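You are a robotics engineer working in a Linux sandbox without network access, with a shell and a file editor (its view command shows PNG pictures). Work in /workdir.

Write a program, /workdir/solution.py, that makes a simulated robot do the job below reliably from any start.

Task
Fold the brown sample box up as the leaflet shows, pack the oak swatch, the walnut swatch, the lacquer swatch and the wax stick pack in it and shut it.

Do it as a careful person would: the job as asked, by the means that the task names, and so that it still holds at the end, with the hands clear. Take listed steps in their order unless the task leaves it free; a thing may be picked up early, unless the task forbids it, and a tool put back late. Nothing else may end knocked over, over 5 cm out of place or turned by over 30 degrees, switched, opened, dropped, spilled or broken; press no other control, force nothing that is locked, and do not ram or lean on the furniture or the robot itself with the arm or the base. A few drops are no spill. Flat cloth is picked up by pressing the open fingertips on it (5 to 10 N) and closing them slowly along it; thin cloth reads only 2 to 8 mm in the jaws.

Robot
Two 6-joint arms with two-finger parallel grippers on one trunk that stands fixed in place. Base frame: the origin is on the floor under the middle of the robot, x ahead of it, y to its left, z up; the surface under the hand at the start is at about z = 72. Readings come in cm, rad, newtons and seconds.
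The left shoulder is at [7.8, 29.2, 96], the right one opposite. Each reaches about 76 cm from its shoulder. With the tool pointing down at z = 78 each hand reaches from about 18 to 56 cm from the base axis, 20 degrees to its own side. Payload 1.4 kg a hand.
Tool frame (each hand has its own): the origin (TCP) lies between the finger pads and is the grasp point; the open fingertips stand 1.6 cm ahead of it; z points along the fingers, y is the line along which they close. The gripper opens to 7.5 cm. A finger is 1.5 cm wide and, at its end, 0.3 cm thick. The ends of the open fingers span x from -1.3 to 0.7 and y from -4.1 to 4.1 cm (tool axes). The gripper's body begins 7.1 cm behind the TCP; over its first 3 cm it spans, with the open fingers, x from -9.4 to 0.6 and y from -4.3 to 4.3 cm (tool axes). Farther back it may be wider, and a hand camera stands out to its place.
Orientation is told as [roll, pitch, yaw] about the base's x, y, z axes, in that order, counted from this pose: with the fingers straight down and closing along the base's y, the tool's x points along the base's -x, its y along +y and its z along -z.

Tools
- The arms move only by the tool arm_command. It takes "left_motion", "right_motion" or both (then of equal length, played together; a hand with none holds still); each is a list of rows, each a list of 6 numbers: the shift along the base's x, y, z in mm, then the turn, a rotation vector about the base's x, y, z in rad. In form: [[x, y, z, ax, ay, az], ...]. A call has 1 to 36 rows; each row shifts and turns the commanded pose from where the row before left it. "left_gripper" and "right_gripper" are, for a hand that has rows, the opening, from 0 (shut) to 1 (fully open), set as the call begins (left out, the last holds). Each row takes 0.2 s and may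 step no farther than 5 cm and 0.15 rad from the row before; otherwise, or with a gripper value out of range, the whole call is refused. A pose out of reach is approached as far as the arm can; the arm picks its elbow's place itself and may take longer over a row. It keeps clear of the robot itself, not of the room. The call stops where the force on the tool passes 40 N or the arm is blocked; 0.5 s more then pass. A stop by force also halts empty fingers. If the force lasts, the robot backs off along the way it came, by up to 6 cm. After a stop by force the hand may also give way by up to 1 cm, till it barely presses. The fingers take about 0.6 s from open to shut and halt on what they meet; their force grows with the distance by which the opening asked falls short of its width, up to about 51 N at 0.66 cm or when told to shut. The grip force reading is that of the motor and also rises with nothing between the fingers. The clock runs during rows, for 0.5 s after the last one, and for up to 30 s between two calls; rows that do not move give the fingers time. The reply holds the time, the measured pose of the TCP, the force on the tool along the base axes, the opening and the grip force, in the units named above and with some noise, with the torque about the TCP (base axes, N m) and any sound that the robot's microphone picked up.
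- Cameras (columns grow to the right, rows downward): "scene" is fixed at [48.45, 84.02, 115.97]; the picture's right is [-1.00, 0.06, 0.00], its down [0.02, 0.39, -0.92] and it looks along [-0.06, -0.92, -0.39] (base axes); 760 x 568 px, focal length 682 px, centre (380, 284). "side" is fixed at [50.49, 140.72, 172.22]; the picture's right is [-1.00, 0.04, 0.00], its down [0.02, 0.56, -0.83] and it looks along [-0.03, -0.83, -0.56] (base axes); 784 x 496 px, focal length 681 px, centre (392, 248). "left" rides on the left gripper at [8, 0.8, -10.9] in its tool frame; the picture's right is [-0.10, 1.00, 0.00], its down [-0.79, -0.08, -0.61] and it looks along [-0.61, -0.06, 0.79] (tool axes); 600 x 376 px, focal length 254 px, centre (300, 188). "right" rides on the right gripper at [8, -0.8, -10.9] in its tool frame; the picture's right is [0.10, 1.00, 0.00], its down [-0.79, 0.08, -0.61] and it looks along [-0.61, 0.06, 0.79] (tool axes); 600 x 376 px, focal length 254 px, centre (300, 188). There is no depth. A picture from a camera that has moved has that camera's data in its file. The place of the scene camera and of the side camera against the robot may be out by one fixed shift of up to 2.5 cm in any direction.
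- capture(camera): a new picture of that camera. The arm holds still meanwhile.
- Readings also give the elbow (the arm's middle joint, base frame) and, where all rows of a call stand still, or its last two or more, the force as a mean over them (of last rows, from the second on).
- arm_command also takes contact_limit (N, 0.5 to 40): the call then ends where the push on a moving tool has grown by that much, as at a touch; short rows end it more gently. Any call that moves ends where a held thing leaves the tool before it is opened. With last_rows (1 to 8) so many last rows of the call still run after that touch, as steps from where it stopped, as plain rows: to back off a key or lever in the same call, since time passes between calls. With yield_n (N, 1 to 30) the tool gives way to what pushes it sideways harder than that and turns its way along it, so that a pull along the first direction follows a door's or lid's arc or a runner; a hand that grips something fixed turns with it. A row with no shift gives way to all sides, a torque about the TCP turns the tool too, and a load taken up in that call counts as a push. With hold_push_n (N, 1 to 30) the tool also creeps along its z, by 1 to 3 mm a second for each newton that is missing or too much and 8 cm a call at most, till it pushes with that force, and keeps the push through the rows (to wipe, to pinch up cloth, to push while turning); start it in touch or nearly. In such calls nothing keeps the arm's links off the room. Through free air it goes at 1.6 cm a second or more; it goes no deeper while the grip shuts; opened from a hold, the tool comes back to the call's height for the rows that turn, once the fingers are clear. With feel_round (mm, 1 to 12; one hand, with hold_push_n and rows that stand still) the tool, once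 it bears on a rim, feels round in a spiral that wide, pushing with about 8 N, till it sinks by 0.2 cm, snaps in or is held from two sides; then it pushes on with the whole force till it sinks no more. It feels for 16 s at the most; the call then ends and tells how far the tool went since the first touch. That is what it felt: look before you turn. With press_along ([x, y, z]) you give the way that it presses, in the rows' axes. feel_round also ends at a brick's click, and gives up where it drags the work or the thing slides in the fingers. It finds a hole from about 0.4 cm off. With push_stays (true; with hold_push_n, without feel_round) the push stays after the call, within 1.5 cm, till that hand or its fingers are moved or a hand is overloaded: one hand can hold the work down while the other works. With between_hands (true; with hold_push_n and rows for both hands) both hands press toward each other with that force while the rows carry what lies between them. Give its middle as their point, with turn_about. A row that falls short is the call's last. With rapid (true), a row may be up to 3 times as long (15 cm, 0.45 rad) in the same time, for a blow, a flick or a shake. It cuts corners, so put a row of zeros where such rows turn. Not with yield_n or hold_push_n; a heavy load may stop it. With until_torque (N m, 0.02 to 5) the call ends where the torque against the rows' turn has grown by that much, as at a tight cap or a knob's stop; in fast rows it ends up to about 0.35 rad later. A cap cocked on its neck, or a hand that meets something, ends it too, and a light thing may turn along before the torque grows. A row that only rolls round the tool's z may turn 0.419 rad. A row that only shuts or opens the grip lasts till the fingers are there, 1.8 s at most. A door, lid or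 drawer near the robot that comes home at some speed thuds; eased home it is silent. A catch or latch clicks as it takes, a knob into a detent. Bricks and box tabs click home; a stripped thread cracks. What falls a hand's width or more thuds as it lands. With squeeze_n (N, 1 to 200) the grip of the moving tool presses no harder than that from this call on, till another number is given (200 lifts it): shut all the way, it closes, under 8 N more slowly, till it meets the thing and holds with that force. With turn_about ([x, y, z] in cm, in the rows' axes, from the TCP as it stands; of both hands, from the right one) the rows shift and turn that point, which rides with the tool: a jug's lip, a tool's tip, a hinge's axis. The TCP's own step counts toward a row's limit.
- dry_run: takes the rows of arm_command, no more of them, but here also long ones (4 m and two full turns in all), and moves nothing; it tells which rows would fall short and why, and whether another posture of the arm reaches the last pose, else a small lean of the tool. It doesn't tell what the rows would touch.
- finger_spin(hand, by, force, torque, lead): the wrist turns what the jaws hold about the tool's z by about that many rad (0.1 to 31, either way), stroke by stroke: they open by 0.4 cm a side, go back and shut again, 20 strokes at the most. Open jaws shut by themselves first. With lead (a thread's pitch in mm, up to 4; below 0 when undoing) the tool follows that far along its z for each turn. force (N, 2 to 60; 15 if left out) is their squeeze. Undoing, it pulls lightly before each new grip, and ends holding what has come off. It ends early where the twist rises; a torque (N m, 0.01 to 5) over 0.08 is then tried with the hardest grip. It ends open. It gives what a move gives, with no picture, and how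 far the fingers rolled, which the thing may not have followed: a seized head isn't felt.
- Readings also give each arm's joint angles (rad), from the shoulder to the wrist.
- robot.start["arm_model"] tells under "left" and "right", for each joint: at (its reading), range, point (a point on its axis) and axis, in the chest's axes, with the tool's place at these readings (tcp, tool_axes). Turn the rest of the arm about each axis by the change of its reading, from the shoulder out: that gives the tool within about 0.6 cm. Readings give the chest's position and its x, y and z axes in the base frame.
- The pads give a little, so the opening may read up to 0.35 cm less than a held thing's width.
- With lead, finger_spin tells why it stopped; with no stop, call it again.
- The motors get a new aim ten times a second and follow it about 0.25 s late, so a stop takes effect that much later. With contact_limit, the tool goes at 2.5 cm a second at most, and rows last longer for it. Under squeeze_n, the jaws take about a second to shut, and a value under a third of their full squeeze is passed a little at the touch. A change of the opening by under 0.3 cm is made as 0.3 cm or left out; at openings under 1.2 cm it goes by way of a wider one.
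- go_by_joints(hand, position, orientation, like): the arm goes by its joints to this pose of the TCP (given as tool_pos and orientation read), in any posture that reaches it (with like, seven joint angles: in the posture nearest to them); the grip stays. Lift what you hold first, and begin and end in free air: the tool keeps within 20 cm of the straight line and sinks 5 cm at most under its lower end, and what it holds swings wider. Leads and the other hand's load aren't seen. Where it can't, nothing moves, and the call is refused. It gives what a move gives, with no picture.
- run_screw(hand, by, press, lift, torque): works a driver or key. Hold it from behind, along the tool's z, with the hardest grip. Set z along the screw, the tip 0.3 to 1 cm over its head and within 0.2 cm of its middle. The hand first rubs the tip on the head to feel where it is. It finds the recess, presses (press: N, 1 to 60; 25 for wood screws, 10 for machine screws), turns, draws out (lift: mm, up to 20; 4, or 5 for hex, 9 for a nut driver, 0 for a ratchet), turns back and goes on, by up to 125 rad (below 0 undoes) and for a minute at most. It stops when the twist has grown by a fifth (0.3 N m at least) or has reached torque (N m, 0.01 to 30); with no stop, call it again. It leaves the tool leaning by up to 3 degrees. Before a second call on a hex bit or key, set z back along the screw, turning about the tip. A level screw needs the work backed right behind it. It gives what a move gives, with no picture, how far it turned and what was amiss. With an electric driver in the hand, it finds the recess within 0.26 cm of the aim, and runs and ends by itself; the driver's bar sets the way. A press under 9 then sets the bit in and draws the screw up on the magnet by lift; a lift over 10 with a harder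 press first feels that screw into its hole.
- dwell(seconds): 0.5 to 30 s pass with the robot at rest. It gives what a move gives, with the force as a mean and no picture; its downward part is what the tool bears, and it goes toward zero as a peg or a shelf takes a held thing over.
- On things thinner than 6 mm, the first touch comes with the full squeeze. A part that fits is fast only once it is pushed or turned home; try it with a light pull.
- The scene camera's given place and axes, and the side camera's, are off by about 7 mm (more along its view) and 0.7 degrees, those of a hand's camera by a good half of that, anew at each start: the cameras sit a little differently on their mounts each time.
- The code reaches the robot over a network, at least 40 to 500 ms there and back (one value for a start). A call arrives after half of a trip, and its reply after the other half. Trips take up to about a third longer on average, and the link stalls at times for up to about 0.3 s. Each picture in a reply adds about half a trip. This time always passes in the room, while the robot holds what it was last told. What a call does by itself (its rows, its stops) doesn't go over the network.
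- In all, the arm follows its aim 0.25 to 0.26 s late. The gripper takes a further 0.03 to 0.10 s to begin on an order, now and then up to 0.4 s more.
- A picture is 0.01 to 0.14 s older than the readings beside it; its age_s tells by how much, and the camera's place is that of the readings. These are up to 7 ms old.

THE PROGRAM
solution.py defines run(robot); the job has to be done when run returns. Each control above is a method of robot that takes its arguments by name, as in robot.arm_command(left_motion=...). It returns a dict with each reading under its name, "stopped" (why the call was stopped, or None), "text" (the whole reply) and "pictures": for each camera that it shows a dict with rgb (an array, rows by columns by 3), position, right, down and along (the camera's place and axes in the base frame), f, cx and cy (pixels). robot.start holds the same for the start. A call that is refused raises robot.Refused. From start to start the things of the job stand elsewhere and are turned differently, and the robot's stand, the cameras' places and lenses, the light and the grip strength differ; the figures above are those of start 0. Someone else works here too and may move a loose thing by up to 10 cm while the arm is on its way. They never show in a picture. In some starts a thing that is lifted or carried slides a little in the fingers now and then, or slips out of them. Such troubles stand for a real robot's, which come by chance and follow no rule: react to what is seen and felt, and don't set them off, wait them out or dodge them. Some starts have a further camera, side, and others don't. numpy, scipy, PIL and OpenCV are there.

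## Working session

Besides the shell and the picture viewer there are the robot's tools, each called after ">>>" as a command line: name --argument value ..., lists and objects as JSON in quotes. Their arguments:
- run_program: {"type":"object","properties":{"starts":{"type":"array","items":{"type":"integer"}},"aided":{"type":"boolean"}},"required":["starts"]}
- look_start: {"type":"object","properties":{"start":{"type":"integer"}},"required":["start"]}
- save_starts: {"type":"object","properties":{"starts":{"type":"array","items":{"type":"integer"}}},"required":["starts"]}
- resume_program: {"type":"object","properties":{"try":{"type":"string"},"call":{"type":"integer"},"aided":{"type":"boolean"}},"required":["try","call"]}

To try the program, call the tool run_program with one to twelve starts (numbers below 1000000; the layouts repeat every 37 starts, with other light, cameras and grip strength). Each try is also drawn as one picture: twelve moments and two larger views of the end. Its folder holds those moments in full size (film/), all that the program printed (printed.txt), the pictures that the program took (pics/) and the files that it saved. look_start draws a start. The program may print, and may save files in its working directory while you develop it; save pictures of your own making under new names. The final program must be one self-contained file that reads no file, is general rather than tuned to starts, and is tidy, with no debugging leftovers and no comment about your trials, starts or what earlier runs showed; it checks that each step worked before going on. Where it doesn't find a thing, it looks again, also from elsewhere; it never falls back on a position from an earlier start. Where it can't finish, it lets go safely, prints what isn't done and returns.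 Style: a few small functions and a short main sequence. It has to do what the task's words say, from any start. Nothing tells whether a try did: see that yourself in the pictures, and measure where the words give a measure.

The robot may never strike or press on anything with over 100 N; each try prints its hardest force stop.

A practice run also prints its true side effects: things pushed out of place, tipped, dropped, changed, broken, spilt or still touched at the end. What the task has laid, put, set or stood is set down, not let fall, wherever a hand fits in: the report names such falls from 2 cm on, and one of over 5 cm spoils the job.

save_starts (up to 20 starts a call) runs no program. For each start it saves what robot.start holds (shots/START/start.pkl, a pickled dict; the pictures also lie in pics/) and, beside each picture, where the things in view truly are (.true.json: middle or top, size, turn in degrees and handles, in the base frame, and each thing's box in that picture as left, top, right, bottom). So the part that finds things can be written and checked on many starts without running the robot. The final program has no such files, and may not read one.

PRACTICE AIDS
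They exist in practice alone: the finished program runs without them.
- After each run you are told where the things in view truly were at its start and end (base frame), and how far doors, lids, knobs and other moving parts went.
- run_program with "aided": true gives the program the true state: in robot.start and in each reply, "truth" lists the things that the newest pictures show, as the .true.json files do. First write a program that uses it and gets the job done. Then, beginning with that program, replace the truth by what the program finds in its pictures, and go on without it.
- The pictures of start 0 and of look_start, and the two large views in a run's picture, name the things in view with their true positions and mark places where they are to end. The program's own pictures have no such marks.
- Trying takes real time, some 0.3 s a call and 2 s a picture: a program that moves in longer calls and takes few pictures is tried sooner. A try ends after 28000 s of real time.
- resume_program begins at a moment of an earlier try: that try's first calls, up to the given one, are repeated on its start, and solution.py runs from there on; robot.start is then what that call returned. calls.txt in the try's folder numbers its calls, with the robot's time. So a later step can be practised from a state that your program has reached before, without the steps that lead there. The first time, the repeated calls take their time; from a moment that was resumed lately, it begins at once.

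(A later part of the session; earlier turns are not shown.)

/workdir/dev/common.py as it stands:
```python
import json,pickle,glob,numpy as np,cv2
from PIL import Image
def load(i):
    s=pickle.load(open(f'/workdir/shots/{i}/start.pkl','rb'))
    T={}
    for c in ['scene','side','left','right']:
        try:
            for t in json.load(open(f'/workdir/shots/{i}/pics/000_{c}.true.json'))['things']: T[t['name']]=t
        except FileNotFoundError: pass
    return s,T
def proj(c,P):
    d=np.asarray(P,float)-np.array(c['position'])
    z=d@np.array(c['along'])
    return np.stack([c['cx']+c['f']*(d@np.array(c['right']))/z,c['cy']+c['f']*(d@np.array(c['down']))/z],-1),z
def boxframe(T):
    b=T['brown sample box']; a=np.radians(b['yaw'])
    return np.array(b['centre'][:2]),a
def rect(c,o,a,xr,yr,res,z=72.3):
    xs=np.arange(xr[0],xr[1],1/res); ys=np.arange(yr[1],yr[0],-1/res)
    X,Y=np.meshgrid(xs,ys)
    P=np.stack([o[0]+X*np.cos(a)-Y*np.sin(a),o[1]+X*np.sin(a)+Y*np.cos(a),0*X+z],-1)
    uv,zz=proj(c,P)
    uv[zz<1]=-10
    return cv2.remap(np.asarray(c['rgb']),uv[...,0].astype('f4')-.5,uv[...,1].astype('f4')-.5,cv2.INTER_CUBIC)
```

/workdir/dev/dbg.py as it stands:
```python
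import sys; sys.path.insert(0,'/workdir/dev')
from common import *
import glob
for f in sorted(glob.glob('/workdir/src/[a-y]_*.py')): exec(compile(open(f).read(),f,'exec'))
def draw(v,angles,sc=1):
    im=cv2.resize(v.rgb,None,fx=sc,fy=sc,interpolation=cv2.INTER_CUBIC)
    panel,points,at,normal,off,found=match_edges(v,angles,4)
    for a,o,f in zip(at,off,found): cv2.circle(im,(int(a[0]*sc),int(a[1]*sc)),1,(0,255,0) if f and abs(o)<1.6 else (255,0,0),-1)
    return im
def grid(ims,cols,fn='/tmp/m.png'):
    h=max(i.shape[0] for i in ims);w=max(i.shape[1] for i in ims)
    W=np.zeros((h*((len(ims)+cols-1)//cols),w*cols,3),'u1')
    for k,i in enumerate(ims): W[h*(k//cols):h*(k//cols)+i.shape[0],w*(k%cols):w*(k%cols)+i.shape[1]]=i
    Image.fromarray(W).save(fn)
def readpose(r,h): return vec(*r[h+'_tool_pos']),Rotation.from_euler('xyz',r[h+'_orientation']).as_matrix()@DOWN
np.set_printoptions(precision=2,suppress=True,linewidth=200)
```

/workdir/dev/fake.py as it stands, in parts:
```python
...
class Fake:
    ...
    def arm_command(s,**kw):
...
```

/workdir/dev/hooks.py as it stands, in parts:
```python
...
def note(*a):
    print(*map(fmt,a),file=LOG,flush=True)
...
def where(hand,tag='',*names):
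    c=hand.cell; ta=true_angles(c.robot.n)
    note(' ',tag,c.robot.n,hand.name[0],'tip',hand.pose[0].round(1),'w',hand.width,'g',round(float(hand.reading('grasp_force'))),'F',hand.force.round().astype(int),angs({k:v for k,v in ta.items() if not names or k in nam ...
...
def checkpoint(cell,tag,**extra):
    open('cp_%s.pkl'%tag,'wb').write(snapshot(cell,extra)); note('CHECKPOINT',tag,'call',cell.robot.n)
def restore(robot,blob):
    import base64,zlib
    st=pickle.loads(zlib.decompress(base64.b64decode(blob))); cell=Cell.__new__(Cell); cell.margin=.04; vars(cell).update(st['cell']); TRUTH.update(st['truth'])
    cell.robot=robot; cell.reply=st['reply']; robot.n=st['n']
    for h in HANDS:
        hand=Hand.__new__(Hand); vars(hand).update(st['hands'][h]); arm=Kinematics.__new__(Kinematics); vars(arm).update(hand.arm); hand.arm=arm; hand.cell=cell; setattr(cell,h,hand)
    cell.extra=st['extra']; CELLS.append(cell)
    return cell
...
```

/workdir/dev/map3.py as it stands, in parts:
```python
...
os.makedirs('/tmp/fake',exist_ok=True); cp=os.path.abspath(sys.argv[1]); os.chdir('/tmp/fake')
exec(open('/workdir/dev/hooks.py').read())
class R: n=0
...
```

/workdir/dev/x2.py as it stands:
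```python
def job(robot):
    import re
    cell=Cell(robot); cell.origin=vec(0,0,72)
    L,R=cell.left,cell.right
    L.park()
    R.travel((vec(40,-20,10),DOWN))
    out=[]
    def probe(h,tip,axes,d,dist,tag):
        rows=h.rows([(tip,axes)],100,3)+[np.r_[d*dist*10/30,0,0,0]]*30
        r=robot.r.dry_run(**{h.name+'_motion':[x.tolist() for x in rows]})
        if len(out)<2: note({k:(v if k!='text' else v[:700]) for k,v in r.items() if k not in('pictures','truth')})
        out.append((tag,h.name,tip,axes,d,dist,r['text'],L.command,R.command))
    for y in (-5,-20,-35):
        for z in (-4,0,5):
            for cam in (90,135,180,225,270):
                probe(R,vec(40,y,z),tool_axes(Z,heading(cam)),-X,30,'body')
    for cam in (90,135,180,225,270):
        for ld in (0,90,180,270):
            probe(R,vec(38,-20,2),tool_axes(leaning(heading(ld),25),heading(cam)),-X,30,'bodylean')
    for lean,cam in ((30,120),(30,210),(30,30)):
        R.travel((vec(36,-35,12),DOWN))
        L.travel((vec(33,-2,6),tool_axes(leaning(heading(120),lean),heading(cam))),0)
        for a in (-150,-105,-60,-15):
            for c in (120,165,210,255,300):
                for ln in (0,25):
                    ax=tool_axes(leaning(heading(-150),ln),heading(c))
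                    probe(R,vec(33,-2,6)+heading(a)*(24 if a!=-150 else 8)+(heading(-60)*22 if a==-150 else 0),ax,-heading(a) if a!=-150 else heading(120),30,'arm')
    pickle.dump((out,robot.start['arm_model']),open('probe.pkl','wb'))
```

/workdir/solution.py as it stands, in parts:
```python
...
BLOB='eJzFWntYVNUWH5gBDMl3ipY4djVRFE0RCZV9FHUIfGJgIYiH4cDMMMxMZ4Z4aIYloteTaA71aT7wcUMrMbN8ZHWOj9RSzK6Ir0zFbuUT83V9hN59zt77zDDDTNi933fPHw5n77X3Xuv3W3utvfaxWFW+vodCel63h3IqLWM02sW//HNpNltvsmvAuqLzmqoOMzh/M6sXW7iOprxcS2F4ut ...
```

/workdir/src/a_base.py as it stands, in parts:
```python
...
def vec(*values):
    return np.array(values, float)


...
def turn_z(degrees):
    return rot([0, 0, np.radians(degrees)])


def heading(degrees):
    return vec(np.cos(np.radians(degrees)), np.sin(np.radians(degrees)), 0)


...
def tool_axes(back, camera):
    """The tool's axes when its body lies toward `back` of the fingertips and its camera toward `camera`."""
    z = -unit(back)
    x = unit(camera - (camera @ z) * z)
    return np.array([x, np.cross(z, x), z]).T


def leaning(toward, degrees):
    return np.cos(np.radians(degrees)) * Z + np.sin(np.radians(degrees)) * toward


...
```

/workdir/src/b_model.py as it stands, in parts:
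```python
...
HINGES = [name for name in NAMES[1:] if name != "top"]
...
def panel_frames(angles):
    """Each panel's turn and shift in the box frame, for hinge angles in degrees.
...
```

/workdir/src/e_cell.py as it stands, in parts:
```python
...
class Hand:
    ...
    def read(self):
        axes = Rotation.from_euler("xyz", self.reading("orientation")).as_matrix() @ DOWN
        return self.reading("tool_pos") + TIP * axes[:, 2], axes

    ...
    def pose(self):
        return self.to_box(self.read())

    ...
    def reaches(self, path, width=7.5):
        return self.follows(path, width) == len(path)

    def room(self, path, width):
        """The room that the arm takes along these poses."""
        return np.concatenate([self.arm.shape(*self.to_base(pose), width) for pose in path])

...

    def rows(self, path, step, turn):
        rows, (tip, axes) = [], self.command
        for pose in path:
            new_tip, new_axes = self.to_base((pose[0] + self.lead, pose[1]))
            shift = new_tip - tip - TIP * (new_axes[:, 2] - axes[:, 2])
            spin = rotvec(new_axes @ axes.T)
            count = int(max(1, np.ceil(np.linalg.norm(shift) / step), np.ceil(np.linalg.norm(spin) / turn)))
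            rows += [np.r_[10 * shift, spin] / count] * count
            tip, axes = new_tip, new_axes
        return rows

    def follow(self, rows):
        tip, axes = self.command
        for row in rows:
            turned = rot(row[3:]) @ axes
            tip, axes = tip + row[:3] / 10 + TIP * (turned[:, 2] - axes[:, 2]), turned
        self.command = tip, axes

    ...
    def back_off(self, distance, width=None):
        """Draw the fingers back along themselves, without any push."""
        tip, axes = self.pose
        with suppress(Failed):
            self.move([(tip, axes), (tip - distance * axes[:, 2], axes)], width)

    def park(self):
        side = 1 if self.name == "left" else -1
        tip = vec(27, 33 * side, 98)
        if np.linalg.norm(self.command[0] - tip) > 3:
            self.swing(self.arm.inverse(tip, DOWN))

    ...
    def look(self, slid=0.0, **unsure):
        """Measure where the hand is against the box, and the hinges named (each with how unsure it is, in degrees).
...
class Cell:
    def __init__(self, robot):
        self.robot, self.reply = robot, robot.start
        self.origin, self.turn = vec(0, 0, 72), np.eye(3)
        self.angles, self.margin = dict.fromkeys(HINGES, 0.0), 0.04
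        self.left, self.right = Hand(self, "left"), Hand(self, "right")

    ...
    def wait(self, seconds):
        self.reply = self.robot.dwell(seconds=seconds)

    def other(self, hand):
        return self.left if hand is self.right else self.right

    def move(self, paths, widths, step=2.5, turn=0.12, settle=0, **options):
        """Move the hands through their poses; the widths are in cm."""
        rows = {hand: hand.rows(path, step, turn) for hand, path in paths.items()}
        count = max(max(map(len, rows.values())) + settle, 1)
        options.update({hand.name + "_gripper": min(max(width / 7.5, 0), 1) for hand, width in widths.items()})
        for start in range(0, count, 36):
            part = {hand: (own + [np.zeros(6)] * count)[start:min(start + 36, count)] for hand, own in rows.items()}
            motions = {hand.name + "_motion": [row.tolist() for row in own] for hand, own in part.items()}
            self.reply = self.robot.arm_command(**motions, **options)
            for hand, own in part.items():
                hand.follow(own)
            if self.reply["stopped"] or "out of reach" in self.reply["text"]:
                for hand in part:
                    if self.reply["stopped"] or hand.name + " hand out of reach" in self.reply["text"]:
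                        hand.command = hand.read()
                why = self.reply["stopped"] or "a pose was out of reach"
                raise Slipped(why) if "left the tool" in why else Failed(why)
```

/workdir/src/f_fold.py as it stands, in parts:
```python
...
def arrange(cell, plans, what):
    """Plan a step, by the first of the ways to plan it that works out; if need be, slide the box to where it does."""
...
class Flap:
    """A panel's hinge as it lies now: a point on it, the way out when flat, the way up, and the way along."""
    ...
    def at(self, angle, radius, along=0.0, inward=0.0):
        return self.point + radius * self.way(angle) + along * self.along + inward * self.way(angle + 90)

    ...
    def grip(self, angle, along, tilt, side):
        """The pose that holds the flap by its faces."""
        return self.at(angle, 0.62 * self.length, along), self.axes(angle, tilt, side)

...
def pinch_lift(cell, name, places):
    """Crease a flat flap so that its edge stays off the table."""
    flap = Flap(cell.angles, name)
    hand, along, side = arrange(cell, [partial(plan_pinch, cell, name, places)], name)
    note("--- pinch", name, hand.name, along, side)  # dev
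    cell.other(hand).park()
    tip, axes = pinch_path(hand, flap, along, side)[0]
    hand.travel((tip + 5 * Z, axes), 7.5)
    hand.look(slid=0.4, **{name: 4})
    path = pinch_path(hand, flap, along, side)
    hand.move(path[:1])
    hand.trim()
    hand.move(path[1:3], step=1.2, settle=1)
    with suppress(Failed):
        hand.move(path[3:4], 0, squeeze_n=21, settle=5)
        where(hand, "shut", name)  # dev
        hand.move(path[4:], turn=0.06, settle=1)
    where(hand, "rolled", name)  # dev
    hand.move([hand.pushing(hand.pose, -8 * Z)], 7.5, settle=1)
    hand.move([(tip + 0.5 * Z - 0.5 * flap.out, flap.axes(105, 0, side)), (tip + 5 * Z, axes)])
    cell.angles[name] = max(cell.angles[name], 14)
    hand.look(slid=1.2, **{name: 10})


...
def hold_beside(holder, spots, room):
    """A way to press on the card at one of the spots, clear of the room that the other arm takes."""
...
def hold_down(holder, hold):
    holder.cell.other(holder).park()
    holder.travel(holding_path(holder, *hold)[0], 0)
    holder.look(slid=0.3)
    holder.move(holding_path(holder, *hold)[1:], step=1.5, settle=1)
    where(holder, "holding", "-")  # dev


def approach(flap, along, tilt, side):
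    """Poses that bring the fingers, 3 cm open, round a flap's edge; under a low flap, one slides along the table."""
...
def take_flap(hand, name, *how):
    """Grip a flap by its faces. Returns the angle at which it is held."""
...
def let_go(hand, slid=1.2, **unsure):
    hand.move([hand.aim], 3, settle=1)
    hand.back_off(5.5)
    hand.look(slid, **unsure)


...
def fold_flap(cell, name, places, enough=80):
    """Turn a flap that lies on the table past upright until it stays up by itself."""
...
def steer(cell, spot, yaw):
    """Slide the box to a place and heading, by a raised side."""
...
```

```bash
cd /workdir
python3 - <<'E'
s=open('/workdir/src/e_cell.py').read()
a=s.index("    def move(self, paths, widths")
s=s[:a]+'''    def play(self, rows, count, options):
        """Run the hands' rows. Returns None, or else the row at which they stopped and why."""
        for start in range(0, count, 36):
            part = {hand: (own + [np.zeros(6)] * count)[start:min(start + 36, count)] for hand, own in rows.items()}
            self.reply = self.robot.arm_command(**{hand.name + "_motion": [row.tolist() for row in own]
                                                   for hand, own in part.items()}, **options)
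            self.clicks += self.reply["text"].count("click")
            why = self.reply["stopped"]
            for hand in (self.left, self.right):
                hand.follow(part.get(hand, ()))
                if why or hand.name + " hand out of reach" in self.reply["text"]:
                    hand.command = hand.read()
            if why or "out of reach" in self.reply["text"]:
                row = re.search(r"row (\\d+)", why or "")
                return start + (int(row[1]) if row else count), why or "a pose was out of reach"

    def move(self, paths, widths, step=2.5, turn=0.12, settle=0, carrying=False, **options):
        """Move the hands through their poses; the widths are in cm. Unless carrying, card may leave the fingers."""
        options.update({hand.name + "_gripper": min(max(width / 7.5, 0), 1) for hand, width in widths.items()})
        idle = {hand: [hand.aim] for hand in (self.left, self.right) if hand not in paths}
        for _ in range(5):
            legs = {hand: hand.rows(path, step, turn) for hand, path in paths.items()}
            rows = {hand: sum(own, []) for hand, own in legs.items()}
            stop = self.play(rows, max(map(len, rows.values())) + settle, options)
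            if not stop:
                return
            if carrying or "left the tool" not in stop[1]:
                break
            paths = {**idle, **{hand: path[min(np.searchsorted(np.cumsum([*map(len, legs[hand])]), stop[0]), len(path) - 1):]
                                for hand, path in paths.items()}}
        raise (Slipped if "left the tool" in stop[1] else Failed)(stop[1])
'''
s=s.replace("            rows += [np.r_[10 * shift, spin] / count] * count\n","            rows.append([np.r_[10 * shift, spin] / count] * count)\n")
s=s.replace("    def rows(self, path, step, turn):\n","    def rows(self, path, step, turn):\n        \"\"\"For each pose, the rows that lead to it.\"\"\"\n")
s=s.replace("self.angles, self.margin = dict.fromkeys(HINGES, 0.0), 0.04","self.angles, self.margin, self.clicks = dict.fromkeys(HINGES, 0.0), 0.04, 0")
open('/workdir/src/e_cell.py','w').write(s)
s=open('/workdir/src/a_base.py').read()
open('/workdir/src/a_base.py','w').write("import re\n"+s)
s=open('/workdir/dev/hooks.py').read()
open('/workdir/dev/hooks.py','w').write(s.replace("cell.margin=.04;","cell.margin=.04; cell.clicks=0;"))
E
cat > src/g_lid.py <<'E'


# ---- The lid ----

def with_lid(angles, back, lid, pose):
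    """Where a pose that rides on the lid comes to when the back wall and the lid are at these angles."""
    (turn, shift), (new_turn, new_shift) = (panel_frames(own)["lid"] for own in (angles, {**angles, "back": back, "lid": lid}))
    return new_turn @ turn.T @ (pose[0] - shift) + new_shift, new_turn @ turn.T @ pose[1]


def raising_route(angles, name, *how):
    """A wing, held by its faces, draws the lid and the back wall up."""
    flap = Flap(angles, name)
    route = [(pose, 3, np.zeros(3)) for pose in approach(flap, *how)[:1]]
    for back, lid in ((0, 0), (10, 10), (18, 22), (26, 34), (34, 46), (42, 53), (36, 44), (28, 34)):
        route.append((with_lid(angles, back, lid, flap.grip(flap.now, *how)), 0, np.zeros(3)))
    return route


def plan_raise(cell):
    for tilt, name, hand, along, side in product((45, 52, 36), ("wingR", "wingL"), (cell.right, cell.left), (1.5, 3.5), (1, -1)):
        route = raising_route(cell.angles, name, along, tilt, side)
        if hand.reaches([pose for pose, _, _ in route], 3):
            hold = hold_beside(cell.other(hand), [(0, -2), (-4, -2), (4, -2)], hand.room([pose for pose, _, _ in route], 3))
            if hold:
                return hand, name, (along, tilt, side), hold


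def raise_lid(cell):
    hand, name, how, hold = arrange(cell, [partial(plan_raise, cell)], "lid")
    note("--- raise", hand.name, name, *how, *hold)  # dev
    hold_down(cell.other(hand), hold)
    take_flap(hand, name, *how)
    route = raising_route(cell.angles, name, *how)
    hand.move([pose for pose, _, _ in route[1:-2]], turn=0.07, settle=1)
    where(hand, "raised", "back", "lid", name)  # dev
    cell.wait(20)
    hand.move([pose for pose, _, _ in route[-2:]], turn=0.07, settle=1)
    cell.angles.update(back=25, lid=30)
    let_go(hand, 0.3, back=10, lid=10)
    hand.park()
    cell.other(hand).back_off(7)


def shutting_path(angles, along, lean, toward, turn):
    """The closed fingers go behind the lid and lay it over."""
    axes, path = tool_axes(leaning(heading(toward), lean), heading(turn)), []
    for share in (0, 0.1, 0.2, 0.3, 0.4, 0.5, 0.6, 0.7, 0.78, 0.85, 0.9, 0.95, 1):
        flap = Flap({**angles, "back": angles["back"] + (90 - angles["back"]) * share}, "lid")
        lid = angles["lid"] + (90 - angles["lid"]) * share
        face, corner = flap.at(lid, 11.3, along, -0.4), flap.at(lid, flap.length, along, -0.4)
        path.append((vec(along, max(face[1], corner[1] + 0.4), min(face[2], corner[2] - 2.5) if corner[1] > face[1] else face[2]), axes))
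    tip = path[0][0] + 2 * Y
    return [(tip + 7 * Z, axes), (tip, axes)] + path
E
cat > dev/x9.py <<'E'
def job(robot):
    cell=restore(robot,BLOB); L,R=cell.left,cell.right
    cell.angles.update(front=90,inner=180)
    R.back_off(4); R.park(); L.back_off(7); L.look(slid=1)
    for n,p in (('wingL',(1.5,3.5,-.5)),('wingR',(1.5,3.5,-.5)),('tuck',(0,3,-3,5,-5))):
        fold_flap(cell,n,p,enough=75); note('DONE',n)
    checkpoint(cell,'flaps')
    raise_lid(cell)
    checkpoint(cell,'raised')
E
dev/cp 049 471; dev/go x9.py 17 cp.pkl
```

```text
/workdir/runs/049_start17
--- pinch wingL right 1.5 1
--- pinch wingL right 1.5 1
Traceback (most recent call last):
  File "<string>", line 73, in run
  File "<string>", line 6, in job
  File "/workdir/src/f_fold.py", line 245, in fold_flap
    roll_flap(cell, name, 155, places)
    ~~~~~~~~~^^^^^^^^^^^^^^^^^^^^^^^^^
  File "/workdir/src/f_fold.py", line 216, in roll_flap
    limit, hand, how, hold = arrange(cell, [partial(plan_roll, cell, name, least, goal, places, tilts, spots) for least in (goal - 10, 0)], name)
                             ~~~~~~~^^^^^^^^^^^^^^^^^^^^^^^^^^^^^^^^^^^^^^^^^^^^^^^^^^^^^^^^^^^^^^^^^^^^^^^^^^^^^^^^^^^^^^^^^^^^^^^^^^^^^^^^^^^^^
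  File "/workdir/src/f_fold.py", line 29, in arrange
    raise Failed(f"the hands cannot reach the {what}")
Failed: the hands cannot reach the wingL

END front=90 top=80 fearR=90 sideR=89 inner=179 fearL=90 sideL=89

5.8s
```

```bash
cd /workdir && cat > dev/map3.py <<'E'
# map3.py cp.pkl 'expr' ['setup'] : feasibility of a plan over box poses (env XS YS YAWS)
import sys,os,time,base64,zlib
exec(open('/workdir/dev/dbg.py').read())
os.makedirs('/tmp/fake',exist_ok=True); cp=os.path.abspath(sys.argv[1]); os.chdir('/tmp/fake')
exec(open('/workdir/dev/hooks.py').read())
class R: n=0
cell=restore(R(),base64.b64encode(zlib.compress(open(cp,'rb').read())))
for h in (cell.left,cell.right): h.offset,h.twist=np.zeros(3),np.eye(3)
if len(sys.argv)>3: exec(sys.argv[3])
YS=eval(os.environ.get('YS','(-5,-9,-13,-17,-21)')); XS=eval(os.environ.get('XS','(34,37,40,43)'))
print('x=%s y=%s'%(XS,YS),sys.argv[2][:70])
def show(f):
    if not f: return '.'
    if isinstance(f,str): return f
    return ''.join(v.name[0] if isinstance(v,Hand) else '%.0f'%v if i==0 and isinstance(v,float) else '' for i,v in enumerate(f))
for yaw in eval(os.environ.get('YAWS','(-140,-155,-170,-185,-200)')):
    out=[]
    for x in XS:
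        s=''
        for y in YS:
            cell.origin,cell.turn=vec(x,y,72),turn_z(yaw)
            s+='%5s'%show(eval(sys.argv[2]))
        out.append(s)
    print(yaw,' |'.join(out),flush=True)
E
export YAWS='(-125,-140,-155,-170,-185,-200,-215,-230)' XS='(31,34,38,42)' YS='(-6,-12,-18,-24)'
(for n in wingL wingR; do python3 dev/map3.py cp.pkl "plan_roll(cell,'$n',90,155,(1.5,4,-1),TILTS,())" "cell.angles['$n']=25"; done; python3 dev/map3.py cp.pkl "plan_roll(cell,'tuck',90,155,(0,4,-4),TILTS,())" "cell.angles['tuck']=25") > /tmp/a.txt &
(for n in wingL wingR; do python3 dev/map3.py cp.pkl "plan_roll(cell,'$n',90,155,(4,),(90,75,105,60),())" "cell.angles.update(back=45,lid=25)"; done ) > /tmp/b.txt; wait; cat /tmp/a.txt /tmp/b.txt
```

```text
x=(31, 34, 38, 42) y=(-6, -12, -18, -24) plan_roll(cell,'wingL',90,155,(1.5,4,-1),TILTS,())
-125  102l    .    . 151r |    .    .    .    . |    .    .    .    . |    .    .    .    .
-140     .    .    . 151r |    .    .    .    . |    .    .    .    . |    .    .    .    .
-155     .    . 135r 143r |    .    .    . 111r |    .    .    .    . |    .    .    .    .
-170     .    . 135r 143r |    .    .    . 135r |    .    .    .    . |    .    .    .    .
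-185  147r 143r 139r 139r | 135r    . 135r 135r |    .    .    .    . |    .    .    .    .
-200  131r 131r 131r 131r | 139r 139r 139r 139r | 147r 139r    .    . | 139r    .    .    .
-215  111r 111r 111r 111r | 119r 119r 119r 119r | 139r 139r 139r 135r | 155r 155r 143r 131r
-230   98r  98r  98r  98r | 102r 102r 102r 102r | 119r 119r 119r 119r | 139r 139r 139r 131r
x=(31, 34, 38, 42) y=(-6, -12, -18, -24) plan_roll(cell,'wingR',90,155,(1.5,4,-1),TILTS,())
-125  139r 147r 155r 155r | 135r 143r 151r 155r | 127r 135r 143r 151r | 119r 127r 131r 139r
-140  139r 143r 151r 155r | 139r 139r 147r 151r | 135r 135r 143r 147r | 131r 127r 131r 135r
-155  135r 139r 143r 143r | 135r 139r 143r 147r | 135r 139r 139r 143r | 127r 135r 131r 135r
-170     .    .    .    . |    .    .    .    . | 135r 139r 135r 135r | 131r 135r 139r 139r
-185     .    .    .    . |    .    .    .    . |    .    .    .    . | 131r 135r 139r 139r
-200     .    .    .    . |    .    .    .    . |    .    .    .    . |    .    .    .    .
-215     .    .    .    . |    .    .    .    . |    .    .    .    . |    .    .    .    .
-230     .    .    .    . |    .    .    .    . |    .    .    .    . |    .    .    .    .
x=(31, 34, 38, 42) y=(-6, -12, -18, -24) plan_roll(cell,'tuck',90,155,(0,4,-4),TILTS,())
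-125  147r 139r    .    . | 131r    .    .    . |    .    .    .    . |    .    .    .    .
-140  155r 151r 147r    . | 151r 151r 143r    . | 147r 147r    .    . | 151r 131r    .    .
-155  155r 155r 155r 151r | 155r 155r 155r 147r | 155r 155r 151r 143r | 155r 151r 147r 131r
-170  155r 155r 155r 155r | 155r 155r 155r 155r | 155r 155r 155r 155r | 155r 155r 155r 151r
-185  155r 155r 155r 155r | 155r 155r 155r 155r | 155r 155r 155r 155r | 155r 155r 155r 155r
-200  139r 139r 139r    . | 151r 151r 151r 151r | 151r 155r 155r 155r | 155r 155r 155r 155r
-215     .    .    .    . |    .    .    .    . |    .    .    .    . | 139r 143r 147r 147r
-230     .    .    .    . |    .    .    .    . |    .    .    .    . |    .    .    .    .
x=(31, 34, 38, 42) y=(-6, -12, -18, -24) plan_roll(cell,'wingL',90,155,(4,),(90,75,105,60),())
-125     .    .    .    . |    .    .    .    . |    .    .    .    . |    .    .    .    .
-140     .    .    .    . |    .    .    .    . |    .    .    .    . |    .    .    .    .
-155     .    .    .    . |    .    .    .    . |    .    .    .    . |    .    .    .    .
-170  116r 110r  97r    . | 116r    .    .    . |    .    .    .    . |    .    .    .    .
-185  116r 116r 110r  97r | 116r 116r 110r 103r | 116r 116r 110r    . |    .    .    .    .
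-200  136r 136r 136r 110r | 136r 136r 116r 110r | 136r 116r 116r 116r | 116r 116r 116r 116r
-215  142r 142r 136r 136r | 142r 136r 136r 136r | 136r 136r 136r 116r | 136r 136r 116r 116r
-230  142r 142r 142r 136r | 142r 142r 142r 136r | 142r 142r 136r 136r | 142r 142r 136r 136r
x=(31, 34, 38, 42) y=(-6, -12, -18, -24) plan_roll(cell,'wingR',90,155,(4,),(90,75,105,60),())
-125  104r 104r 104r    . | 104r 104r 104r    . | 104r 104r 104r    . | 104r 104r    .    .
-140  104r 104r 104r 104r | 104r 104r 104r 104r | 104r 104r 104r 104r | 104r 104r 104r 104r
-155  104r 104r 104r 104r | 104r 104r 104r 104r | 104r 104r 104r 104r | 104r 104r 104r 104r
-170   97r 104r 104r 104r | 104r 104r 104r 104r | 104r 104r 104r 104r | 104r 104r 104r 104r
-185     .    .    .    . |    .  91r 104r 104r |    .  97r 104r 104r |    .  97r 104r 104r
-200     .    .    .    . |    .    .    .    . |    .    .    . 104r |    .    .  91r 104r
-215     .    .    .    . |    .    .    .    . |    .    .    .    . | 116r 116r    .    .
-230     .    .    .    . |    .    .    .    . |    .    .    .    . | 116r 116r 116r 116r
```

```bash
cd /workdir && cat > dev/x9.py <<'E'
def job(robot):
    cell=restore(robot,BLOB); L,R=cell.left,cell.right
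    cell.angles.update(front=90,inner=180)
    R.back_off(4); R.park(); L.back_off(7); L.look(slid=1)
    steer(cell,(34.5,-14),-202)
    for n,p in (('wingL',(1.5,4,-.5)),('tuck',(0,3,-3,5,-5)),('wingR',(1.5,4,-.5))):
        if n=='wingR': steer(cell,(39,-16),-160)
        fold_flap(cell,n,p,enough=72); note('DONE',n)
    checkpoint(cell,'flaps')
    raise_lid(cell)
    checkpoint(cell,'raised')
E
dev/go x9.py 17 cp.pkl
```

```text
--- steer sideR right 11 3 0 1
--- pinch wingL right -0.5 1
--- pinch wingL right -0.5 1
Traceback (most recent call last):
  File "<string>", line 73, in run
  File "<string>", line 8, in job
  File "/workdir/src/f_fold.py", line 245, in fold_flap
    roll_flap(cell, name, 155, places)
    ~~~~~~~~~^^^^^^^^^^^^^^^^^^^^^^^^^
  File "/workdir/src/f_fold.py", line 216, in roll_flap
    limit, hand, how, hold = arrange(cell, [partial(plan_roll, cell, name, least, goal, places, tilts, spots) for least in (goal - 10, 0)], name)
                             ~~~~~~~^^^^^^^^^^^^^^^^^^^^^^^^^^^^^^^^^^^^^^^^^^^^^^^^^^^^^^^^^^^^^^^^^^^^^^^^^^^^^^^^^^^^^^^^^^^^^^^^^^^^^^^^^^^^^
  File "/workdir/src/f_fold.py", line 29, in arrange
    raise Failed(f"the hands cannot reach the {what}")
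Failed: the hands cannot reach the wingL

END front=90 top=80 fearR=90 sideR=89 inner=179 fearL=90 sideL=89

6.0s
```

```bash
cd /workdir && sed -i 's/cell.angles\[name\] = max(cell.angles\[name\], 14)/cell.angles[name] = max(cell.angles[name], 25 if flap.length < 4.2 else 19)/' src/f_fold.py && dev/go x9.py 17 cp.pkl
```

```text
--- steer sideR right 11 3 0 1
--- pinch wingL right -0.5 1
--- roll wingL 138.83 right -0.5 0 1
DONE wingL
--- pinch tuck right -5 1
--- arrange tuck (37, -13) -190
--- steer sideR right 11 3 0 1
--- roll tuck 150.96 right -3 30 1
DONE tuck
--- steer sideR right 11 3 0 1
--- pinch wingR right 1.5 -1
--- arrange wingR (34, -21) -150
--- steer sideR right 11 3 0 -1
--- roll wingR 146.92 right 1.5 -30 -1
DONE wingR
CHECKPOINT flaps call 562
--- arrange lid (34, -13) -150
--- steer sideR right 11 3 0 -1
--- raise right wingR 1.5 36 -1 [-4.0,-2.0,0.3] 12 0 45
CHECKPOINT raised call 585
END front=90 top=80 fearR=90 sideR=89 inner=179 fearL=90 sideL=89

5.8s
```

>>> resume_program --try "049_start17" --call 471 --aided true

```text
start 17: the program ran to its end; ended at 1020 s after 2 calls; force stops 0; side effects: samples is still touched; samples inner is still touched; picture: runs/050_start17/film.png
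truly, at the start (base frame, cm): brown sample box middle [38.3, -12.4, 72.1], turned -134.0 degrees; oak swatch middle [55.4, 20.8, 72.9], turned 96.0 degrees; brown sample box inside top [38.4, -12.6, 72.3], turned -134.0 degrees; walnut swatch middle [44.4, 15.7, 72.9], turned 167.0 degrees; lacquer swatch middle [75.2, 20.5, 72.9], turned 99.0 degrees; wax stick pack middle [66.4, 8.3, 72.9], turned 107.0 degrees; brown sample box front wall middle [31.1, -5.4, 72.1], turned to -0.0 degrees (shut 90.0, open 0.0); brown sample box wall top middle [29.2, -3.6, 72.1], turned to -0.0 degrees (shut 90.0, open 0.0); brown sample box right front ear middle [23.3, -13.2, 72.1], turned to -0.0 degrees (shut 90.0, open 0.0); brown sample box right side middle [30.6, -20.3, 72.1], turned to 0.0 degrees (shut 90.0, open 0.0); brown sample box inner wall middle [27.3, -1.7, 72.1], turned to 0.0 degrees (shut 90.0, open 0.0); brown sample box left front ear middle [38.6, 2.6, 72.1], turned to -0.0 degrees (shut 90.0, open 0.0); brown sample box left side middle [46.0, -4.5, 72.1], turned to 0.0 degrees (shut 90.0, open 0.0); brown sample box back wall middle [45.5, -19.4, 72.1], turned to -0.0 degrees (shut 90.0, open 0.0); brown sample box right back ear middle [37.8, -27.3, 72.1], turned to 0.0 degrees (shut 90.0, open 0.0); brown sample box left back ear middle [53.1, -11.5, 72.1], turned to 0.0 degrees (shut 90.0, open 0.0)
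truly, at the end (base frame, cm): brown sample box middle [38.2, -13.6, 72.1], turned 166.0 degrees; oak swatch middle [55.4, 20.8, 72.9], turned 96.0 degrees; walnut swatch middle [44.4, 15.7, 72.9], turned 167.0 degrees; lacquer swatch middle [75.2, 20.5, 72.9], turned 99.0 degrees; wax stick pack middle [66.4, 8.3, 72.9], turned 107.0 degrees; brown sample box front wall middle [40.0, -6.1, 74.5], turned to 89.5 degrees (shut 90.0, open 0.0); brown sample box inner wall middle [39.9, -6.8, 74.7], turned to 99.2 degrees (shut 90.0, open 0.0); brown sample box wall top middle [40.0, -6.5, 76.9], turned to 80.1 degrees (shut 90.0, open 0.0); brown sample box right front ear middle [34.3, -5.1, 74.6], turned to 89.6 degrees (shut 90.0, open 0.0); brown sample box right side middle [29.7, -11.5, 74.5], turned to 88.8 degrees (shut 90.0, open 0.0); brown sample box left side middle [46.6, -15.7, 74.5], turned to 89.0 degrees (shut 90.0, open 0.0); brown sample box right back ear middle [30.5, -19.4, 74.6], turned to 86.7 degrees (shut 90.0, open 0.0); brown sample box left back ear middle [42.2, -22.6, 74.5], turned to 79.2 degrees (shut 90.0, open 0.0); brown sample box back wall middle [35.8, -23.3, 72.1], turned to -0.0 degrees (shut 90.0, open 0.0); brown sample box lid middle [33.5, -32.5, 72.1], turned to 0.0 degrees (shut 90.0, open 0.0); brown sample box right lid wing middle [23.7, -30.4, 72.2], turned to 0.7 degrees (shut 90.0, open 0.0)
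truly, parts that move: brown sample box front wall turns from 90 (shut) to 0 (open) degrees: -0 at the start, -0 to 90.5 on the way, 89.5 at the end; brown sample box wall top turns from 90 (shut) to 0 (open) degrees: -0 at the start, -0 to 80.3 on the way, 80.1 at the end; brown sample box right front ear turns from 90 (shut) to 0 (open) degrees: -0 at the start, -0 to 90 on the way, 89.6 at the end; brown sample box right side turns from 90 (shut) to 0 (open) degrees: 0 at the start, 0 to 88.8 on the way, 88.8 at the end; brown sample box inner wall turns from 90 (shut) to 0 (open) degrees: 0 at the start, 0 to 119.7 on the way, 99.2 at the end; brown sample box left front ear turns from 90 (shut) to 0 (open) degrees: -0 at the start, -0 to -0 on the way, -0 at the end; brown sample box left side turns from 90 (shut) to 0 (open) degrees: 0 at the start, 0 to 89 on the way, 89 at the end; brown sample box back wall turns from 90 (shut) to 0 (open) degrees: -0 at the start, -0.4 to 1 on the way, -0 at the end
```

```bash
cd /workdir; dev/log 90
```

```text
TXT 472 right hand out of reach, approached as far as the arm can: row 1 (row 1: the arm would meet the other arm; short by 0.6 cm and 0.017 rad)
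TXT 473 right hand out of reach, approached as far as the arm can: row 1 (row 1: the arm would meet the other arm; short by 1.5 cm and 0.087 rad)
Traceback (most recent call last):
  File "solution.py", line 1182, in run
    try: job(robot)
  File "solution.py", line 1190, in job
    R.back_off(4); R.park(); L.back_off(7); L.look(slid=1)
  File "solution.py", line 608, in park
    self.swing(self.arm.inverse(tip, DOWN))
  File "solution.py", line 587, in swing
    self.move(path, width, step=4.5, turn=0.145)
  File "solution.py", line 568, in move
    self.cell.move({self: path}, {} if width is None else {self: width}, **options)
  File "solution.py", line 690, in move
    raise (Slipped if "left the tool" in stop[1] else Failed)(stop[1])
<run_path>.Failed: a pose was out of reach

END front=90 inner=179 top=80 fearR=90 sideR=89 sideL=89 fearL=90
```

```bash
cd /workdir && python3 - <<'E'
s=open('dev/x9.py').read()
s=s.replace("R.back_off(4); R.park(); L.back_off(7); L.look(slid=1)","""for d in (vec(3,4,1),vec(2,4,1)):
        with suppress(Failed): R.move([(R.pose[0]+d,R.pose[1])])
    L.back_off(7); L.park(); R.look(slid=1)""")
open('dev/x9.py','w').write(s)
E
T=3 dev/go x9.py 17 cp.pkl
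```

```text
END front=90 top=80 fearR=90 sideR=89 inner=179 fearL=90 sideL=89

5.8s
```

>>> resume_program --try "049_start17" --call 471 --aided true

```text
start 17: the program ran to its end; ended at 1107 s after 67 calls; force stops 0; side effects: none; picture: runs/051_start17/film.png
truly, at the start (base frame, cm): brown sample box middle [38.3, -12.4, 72.1], turned -134.0 degrees; oak swatch middle [55.4, 20.8, 72.9], turned 96.0 degrees; brown sample box inside top [38.4, -12.6, 72.3], turned -134.0 degrees; walnut swatch middle [44.4, 15.7, 72.9], turned 167.0 degrees; lacquer swatch middle [75.2, 20.5, 72.9], turned 99.0 degrees; wax stick pack middle [66.4, 8.3, 72.9], turned 107.0 degrees; brown sample box front wall middle [31.1, -5.4, 72.1], turned to -0.0 degrees (shut 90.0, open 0.0); brown sample box wall top middle [29.2, -3.6, 72.1], turned to -0.0 degrees (shut 90.0, open 0.0); brown sample box right front ear middle [23.3, -13.2, 72.1], turned to -0.0 degrees (shut 90.0, open 0.0); brown sample box right side middle [30.6, -20.3, 72.1], turned to 0.0 degrees (shut 90.0, open 0.0); brown sample box inner wall middle [27.3, -1.7, 72.1], turned to 0.0 degrees (shut 90.0, open 0.0); brown sample box left front ear middle [38.6, 2.6, 72.1], turned to -0.0 degrees (shut 90.0, open 0.0); brown sample box left side middle [46.0, -4.5, 72.1], turned to 0.0 degrees (shut 90.0, open 0.0); brown sample box back wall middle [45.5, -19.4, 72.1], turned to -0.0 degrees (shut 90.0, open 0.0); brown sample box right back ear middle [37.8, -27.3, 72.1], turned to 0.0 degrees (shut 90.0, open 0.0); brown sample box left back ear middle [53.1, -11.5, 72.1], turned to 0.0 degrees (shut 90.0, open 0.0)
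truly, at the end (base frame, cm): brown sample box middle [33.6, -14.3, 72.2], turned 166.0 degrees; oak swatch middle [55.4, 20.8, 72.9], turned 96.0 degrees; brown sample box inside top [33.5, -14.5, 72.3], turned 166.0 degrees; walnut swatch middle [44.4, 15.7, 72.9], turned 167.0 degrees; lacquer swatch middle [75.2, 20.5, 72.9], turned 99.0 degrees; wax stick pack middle [66.4, 8.3, 72.9], turned 107.0 degrees; brown sample box left lid wing middle [38.3, -36.0, 72.8], turned to 20.3 degrees (shut 90.0, open 0.0); brown sample box lid middle [28.8, -33.3, 72.1], turned to 0.0 degrees (shut 90.0, open 0.0); brown sample box left back ear middle [37.6, -23.4, 74.5], turned to 79.2 degrees (shut 90.0, open 0.0); brown sample box lid flap middle [26.6, -42.1, 72.2], turned to 0.3 degrees (shut 90.0, open 0.0); brown sample box back wall middle [31.1, -24.1, 72.2], turned to -0.0 degrees (shut 90.0, open 0.0); brown sample box left side middle [42.0, -16.5, 74.5], turned to 89.0 degrees (shut 90.0, open 0.0); brown sample box right back ear middle [26.0, -20.1, 74.4], turned to 86.7 degrees (shut 90.0, open 0.0); brown sample box right lid wing middle [19.1, -31.1, 72.2], turned to 0.7 degrees (shut 90.0, open 0.0); brown sample box right side middle [25.3, -12.2, 74.5], turned to 91.6 degrees (shut 90.0, open 0.0); brown sample box inner wall middle [35.3, -7.6, 74.7], turned to 99.3 degrees (shut 90.0, open 0.0)
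truly, parts that move: brown sample box front wall turns from 90 (shut) to 0 (open) degrees: -0 at the start, -0 to 89.5 on the way, 89.5 at the end; brown sample box wall top turns from 90 (shut) to 0 (open) degrees: -0 at the start, -0 to 80.1 on the way, 79.7 at the end; brown sample box right front ear turns from 90 (shut) to 0 (open) degrees: -0 at the start, -0 to 89.6 on the way, 89.6 at the end; brown sample box right side turns from 90 (shut) to 0 (open) degrees: 0 at the start, 0 to 91.6 on the way, 91.6 at the end; brown sample box inner wall turns from 90 (shut) to 0 (open) degrees: 0 at the start, 0 to 99.3 on the way, 99.3 at the end; brown sample box left front ear turns from 90 (shut) to 0 (open) degrees: -0 at the start, -0 to -0 on the way, -0 at the end; brown sample box left side turns from 90 (shut) to 0 (open) degrees: 0 at the start, 0 to 89 on the way, 89 at the end; brown sample box back wall turns from 90 (shut) to 0 (open) degrees: -0 at the start, -0.1 to 0.2 on the way, -0 at the end
```

```bash
cd /workdir; dev/log 90
```

```text
look 476 r [139,208] off [0.6,0.5,-0.3] [2.0,2.6,0.1] boxerr [0.4,1.4] -1.7
--- steer sideR right 11 3 0 1
look 478 r [97,156] off [0.5,0.5,-0.4] [1.5,2.2,-0.4] boxerr [0.7,1.7] -2.7 sideR 89/89
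  around 483 r tip [8.6,2.8,3.5] w 3.0 g 0 F [0,0,1] sideR=89 boxerr [0.7,1.7] -2.7
  gripped 484 r tip [8.6,2.8,3.5] w 0.2 g 53 F [1,0,1] sideR=89 boxerr [0.4,1.8] -3.7 tilt 1
  steered 485 r tip [8.0,2.5,3.4] w 0.2 g 53 F [-1,1,2] sideR=91 boxerr [-0.5,1.6] -3.0
look 488 r [99,136] off [0.5,0.5,-0.4] [2.1,2.5,-0.4] boxerr [0.1,1.8] -1.9
--- pinch wingL right -0.5 1
look 490 r [82,123] off [0.8,1.1,-0.1] [1.5,0.8,-0.5] boxerr [-0.1,0.6] -2.2 wingL 0/0
  shut 497 r tip [-9.1,18.6,-0.1] w 6.12 g 17 F [0,0,27]  boxerr [-0.3,0.8] -2.2
  rolled 498 r tip [-6.4,18.4,0.7] w 1.45 g 0 F [-3,1,12] wingL=16 boxerr [-0.2,0.6] -3.2
look 501 r [84,111] off [0.8,1.0,-0.2] [2.3,0.0,-0.5] boxerr [-0.4,0.6] -2.9 wingL 18/16
--- arrange wingL (34, -13) -190
--- steer sideR right 11 3 0 1
look 503 r [97,181] off [0.5,1.0,-0.9] [-1.2,1.2,-1.0] boxerr [0.0,1.0] -3.9 sideR 93/91
  around 509 r tip [8.6,2.9,3.3] w 3.09 g 0 F [1,0,0] sideR=91 boxerr [0.0,1.0] -3.9
  gripped 510 r tip [8.7,2.9,3.2] w 0.2 g 53 F [0,1,1] sideR=92 boxerr [0.2,0.9] -2.9
  steered 511 r tip [7.9,3.0,3.3] w 0.23 g 53 F [1,2,2] sideR=92 boxerr [-0.4,1.0] -4.0
look 514 r [89,119] off [0.4,0.9,-0.5] [2.0,2.4,-0.8] boxerr [0.3,2.0] -1.4
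--- steer sideR right 11 3 0 1
look 516 r [95,131] off [0.4,0.9,-0.4] [1.8,2.8,-0.8] boxerr [0.4,2.1] -1.4 sideR 90/92
  around 521 r tip [8.5,2.8,3.6] w 3.01 g 0 F [0,0,0] sideR=92 boxerr [0.4,2.1] -1.4
  gripped 522 r tip [8.5,2.8,3.5] w 0.2 g 53 F [1,-1,2] sideR=92 boxerr [0.3,2.2] -2.4 tilt 1
  steered 523 r tip [7.6,2.4,3.5] w 0.2 g 53 F [0,0,1] sideR=92 boxerr [-0.6,1.7] -3.0
look 526 r [91,137] off [0.3,0.8,-0.4] [1.5,2.3,-0.8] boxerr [0.5,1.9] -2.6
--- pinch wingL right 1.5 1
look 528 r [81,111] off [0.6,1.3,-0.1] [2.0,0.2,-1.1] boxerr [-0.1,0.9] -3.1 wingL 19/16
  shut 534 r tip [-9.3,20.6,-0.1] w 5.5 g 20 F [0,-1,26] wingL=16 boxerr [-0.4,0.9] -2.1
  rolled 535 r tip [-7.5,20.2,1.6] w 3.23 g 14 F [-5,0,12] wingL=49 boxerr [0.6,0.7] -4.1
look 538 r [112,145] off [0.7,1.3,-0.2] [2.4,0.1,-1.0] boxerr [-0.4,0.8] -2.8 wingL 18/20
Traceback (most recent call last):
  File "solution.py", line 1182, in run
    try: job(robot)
  File "solution.py", line 1196, in job
    fold_flap(cell,n,p,enough=72); note('DONE',n)
  File "solution.py", line 935, in fold_flap
    roll_flap(cell, name, 155, places)
  File "solution.py", line 906, in roll_flap
    limit, hand, how, hold = arrange(cell, [partial(plan_roll, cell, name, least, goal, places, tilts, spots) for least in (goal - 10, 0)], name)
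  File "solution.py", line 719, in arrange
    raise Failed(f"the hands cannot reach the {what}")
<run_path>.Failed: the hands cannot reach the wingL

END front=90 inner=179 top=80 fearR=90 sideR=92 sideL=89 fearL=90 wingL=20
```

```bash
cd /workdir
dev/cp 051 538; export YAWS='(-195,-205,-215,-225,-235)' XS='(37,40,43)' YS='(-5,-9,-13,-17)'
(python3 dev/map3.py cp.pkl "plan_roll(cell,'wingL',90,155,(1.5,4,-1),TILTS,())" "cell.angles['wingL']=16"; python3 dev/map3.py cp.pkl "plan_pinch(cell,'wingL',(1.5,4,-1))";  python3 dev/map3.py runs/039_start17/cp_ears.pkl "plan_roll(cell,'inner',90,155,(4.7,-4.7,0),TILTS,())" "cell.angles['inner']=15";python3 dev/map3.py runs/039_start17/cp_ears.pkl "plan_pinch(cell,'inner',(4.7,-4.7))" ) > /tmp/a.txt &
(python3 dev/map3.py runs/038_start17/cp_L.pkl "plan_roll(cell,'fearR',100,150,(0.0,),UPRIGHT,ear_spots('fearR'))" "cell.angles.update(bearL=85,bearR=85,fearL=85,fearR=-10)"; python3 dev/map3.py runs/043_start17/cp_inner.pkl 'plan_held(cell,lifting_route,FLOOR_SPOTS)') > /tmp/b.txt; wait; cat /tmp/a.txt /tmp/b.txt
```

```text
/workdir/runs/051_start17
x=(37, 40, 43) y=(-5, -9, -13, -17) plan_roll(cell,'wingL',90,155,(1.5,4,-1),TILTS,())
-195     .    .    .    . |    .    .    .    . |    .    .    .    .
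-205  133r 128r 128r    . | 133r 133r    .    . | 133r    .    .    .
-215  128r 128r 124r 120r | 142r 142r 128r 124r | 155r 133r 133r    .
-225  120r 120r 120r 115r | 128r 128r 124r 115r | 155r 155r 142r 142r
-235  111r 111r 111r 111r | 124r 124r 124r 124r | 137r 137r 133r 128r
x=(37, 40, 43) y=(-5, -9, -13, -17) plan_pinch(cell,'wingL',(1.5,4,-1))
-195     r    r    r    r |    r    r    r    r |    r    r    r    r
-205     r    r    r    r |    r    r    r    r |    r    r    r    r
-215     .    .    .    . |    r    r    r    r |    r    r    r    r
-225     .    .    .    . |    .    .    .    . |    r    r    r    r
-235     .    .    .    . |    .    .    .    . |    r    .    .    .
x=(37, 40, 43) y=(-5, -9, -13, -17) plan_roll(cell,'inner',90,155,(4.7,-4.7,0),TILTS,())
-195  142l 133l 133l 124l | 137l 133l 133l 124l | 133l 133l 128l 124l
-205  146l 133l 133l 133l | 142l 133l 133l 128l | 137l 133l 133l 124l
-215  146l 146l 133l 133l | 146l 133l 133l 133l | 133l 133l 133l 128l
-225  133l 133l 133l 133l | 133l 133l 133l 124l | 124l 124l 124l 124l
-235  124l 124l 124l 124l | 124l 124l 124l 119l | 119l 119l 119l 119l
x=(37, 40, 43) y=(-5, -9, -13, -17) plan_pinch(cell,'inner',(4.7,-4.7))
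-195     r    r    r    r |    l    r    r    r |    l    .    .    r
-205     l    r    r    r |    l    r    r    r |    l    .    r    r
-215     l    r    r    r |    l    l    r    r |    l    .    .    r
-225     l    l    r    r |    l    .    .    r |    .    .    .    .
-235     l    .    r    r |    .    .    .    r |    .    .    .    .
x=(37, 40, 43) y=(-5, -9, -13, -17) plan_roll(cell,'fearR',100,150,(0.0,),UPRIGHT,ear_spots('fearR'))
-195  150l    .    .    . | 150l    .    .    . | 150l    .    .    .
-205  150l 150l    .    . | 150l 150l 150l    . | 150l 150l    .    .
-215  150l 150l 150l    . | 150l 150l 150l 150l | 150l 150l 150l 150l
-225  150l 150l 150l 150l | 150l 150l 150l 150l | 150l 150l 150l 150l
-235  150l 150l 150l 150l | 150l 150l 150l 150l | 150l 150l 150l 150l
x=(37, 40, 43) y=(-5, -9, -13, -17) plan_held(cell,lifting_route,FLOOR_SPOTS)
-195     l    l    l    l |    l    l    l    l |    l    l    l    l
-205     l    l    l    l |    l    l    l    l |    l    l    l    l
-215     l    l    l    l |    l    l    l    l |    l    l    l    l
-225     .    l    .    l |    l    l    l    l |    l    l    l    l
-235     l    .    .    . |    .    .    .    l |    .    .    l    l
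```

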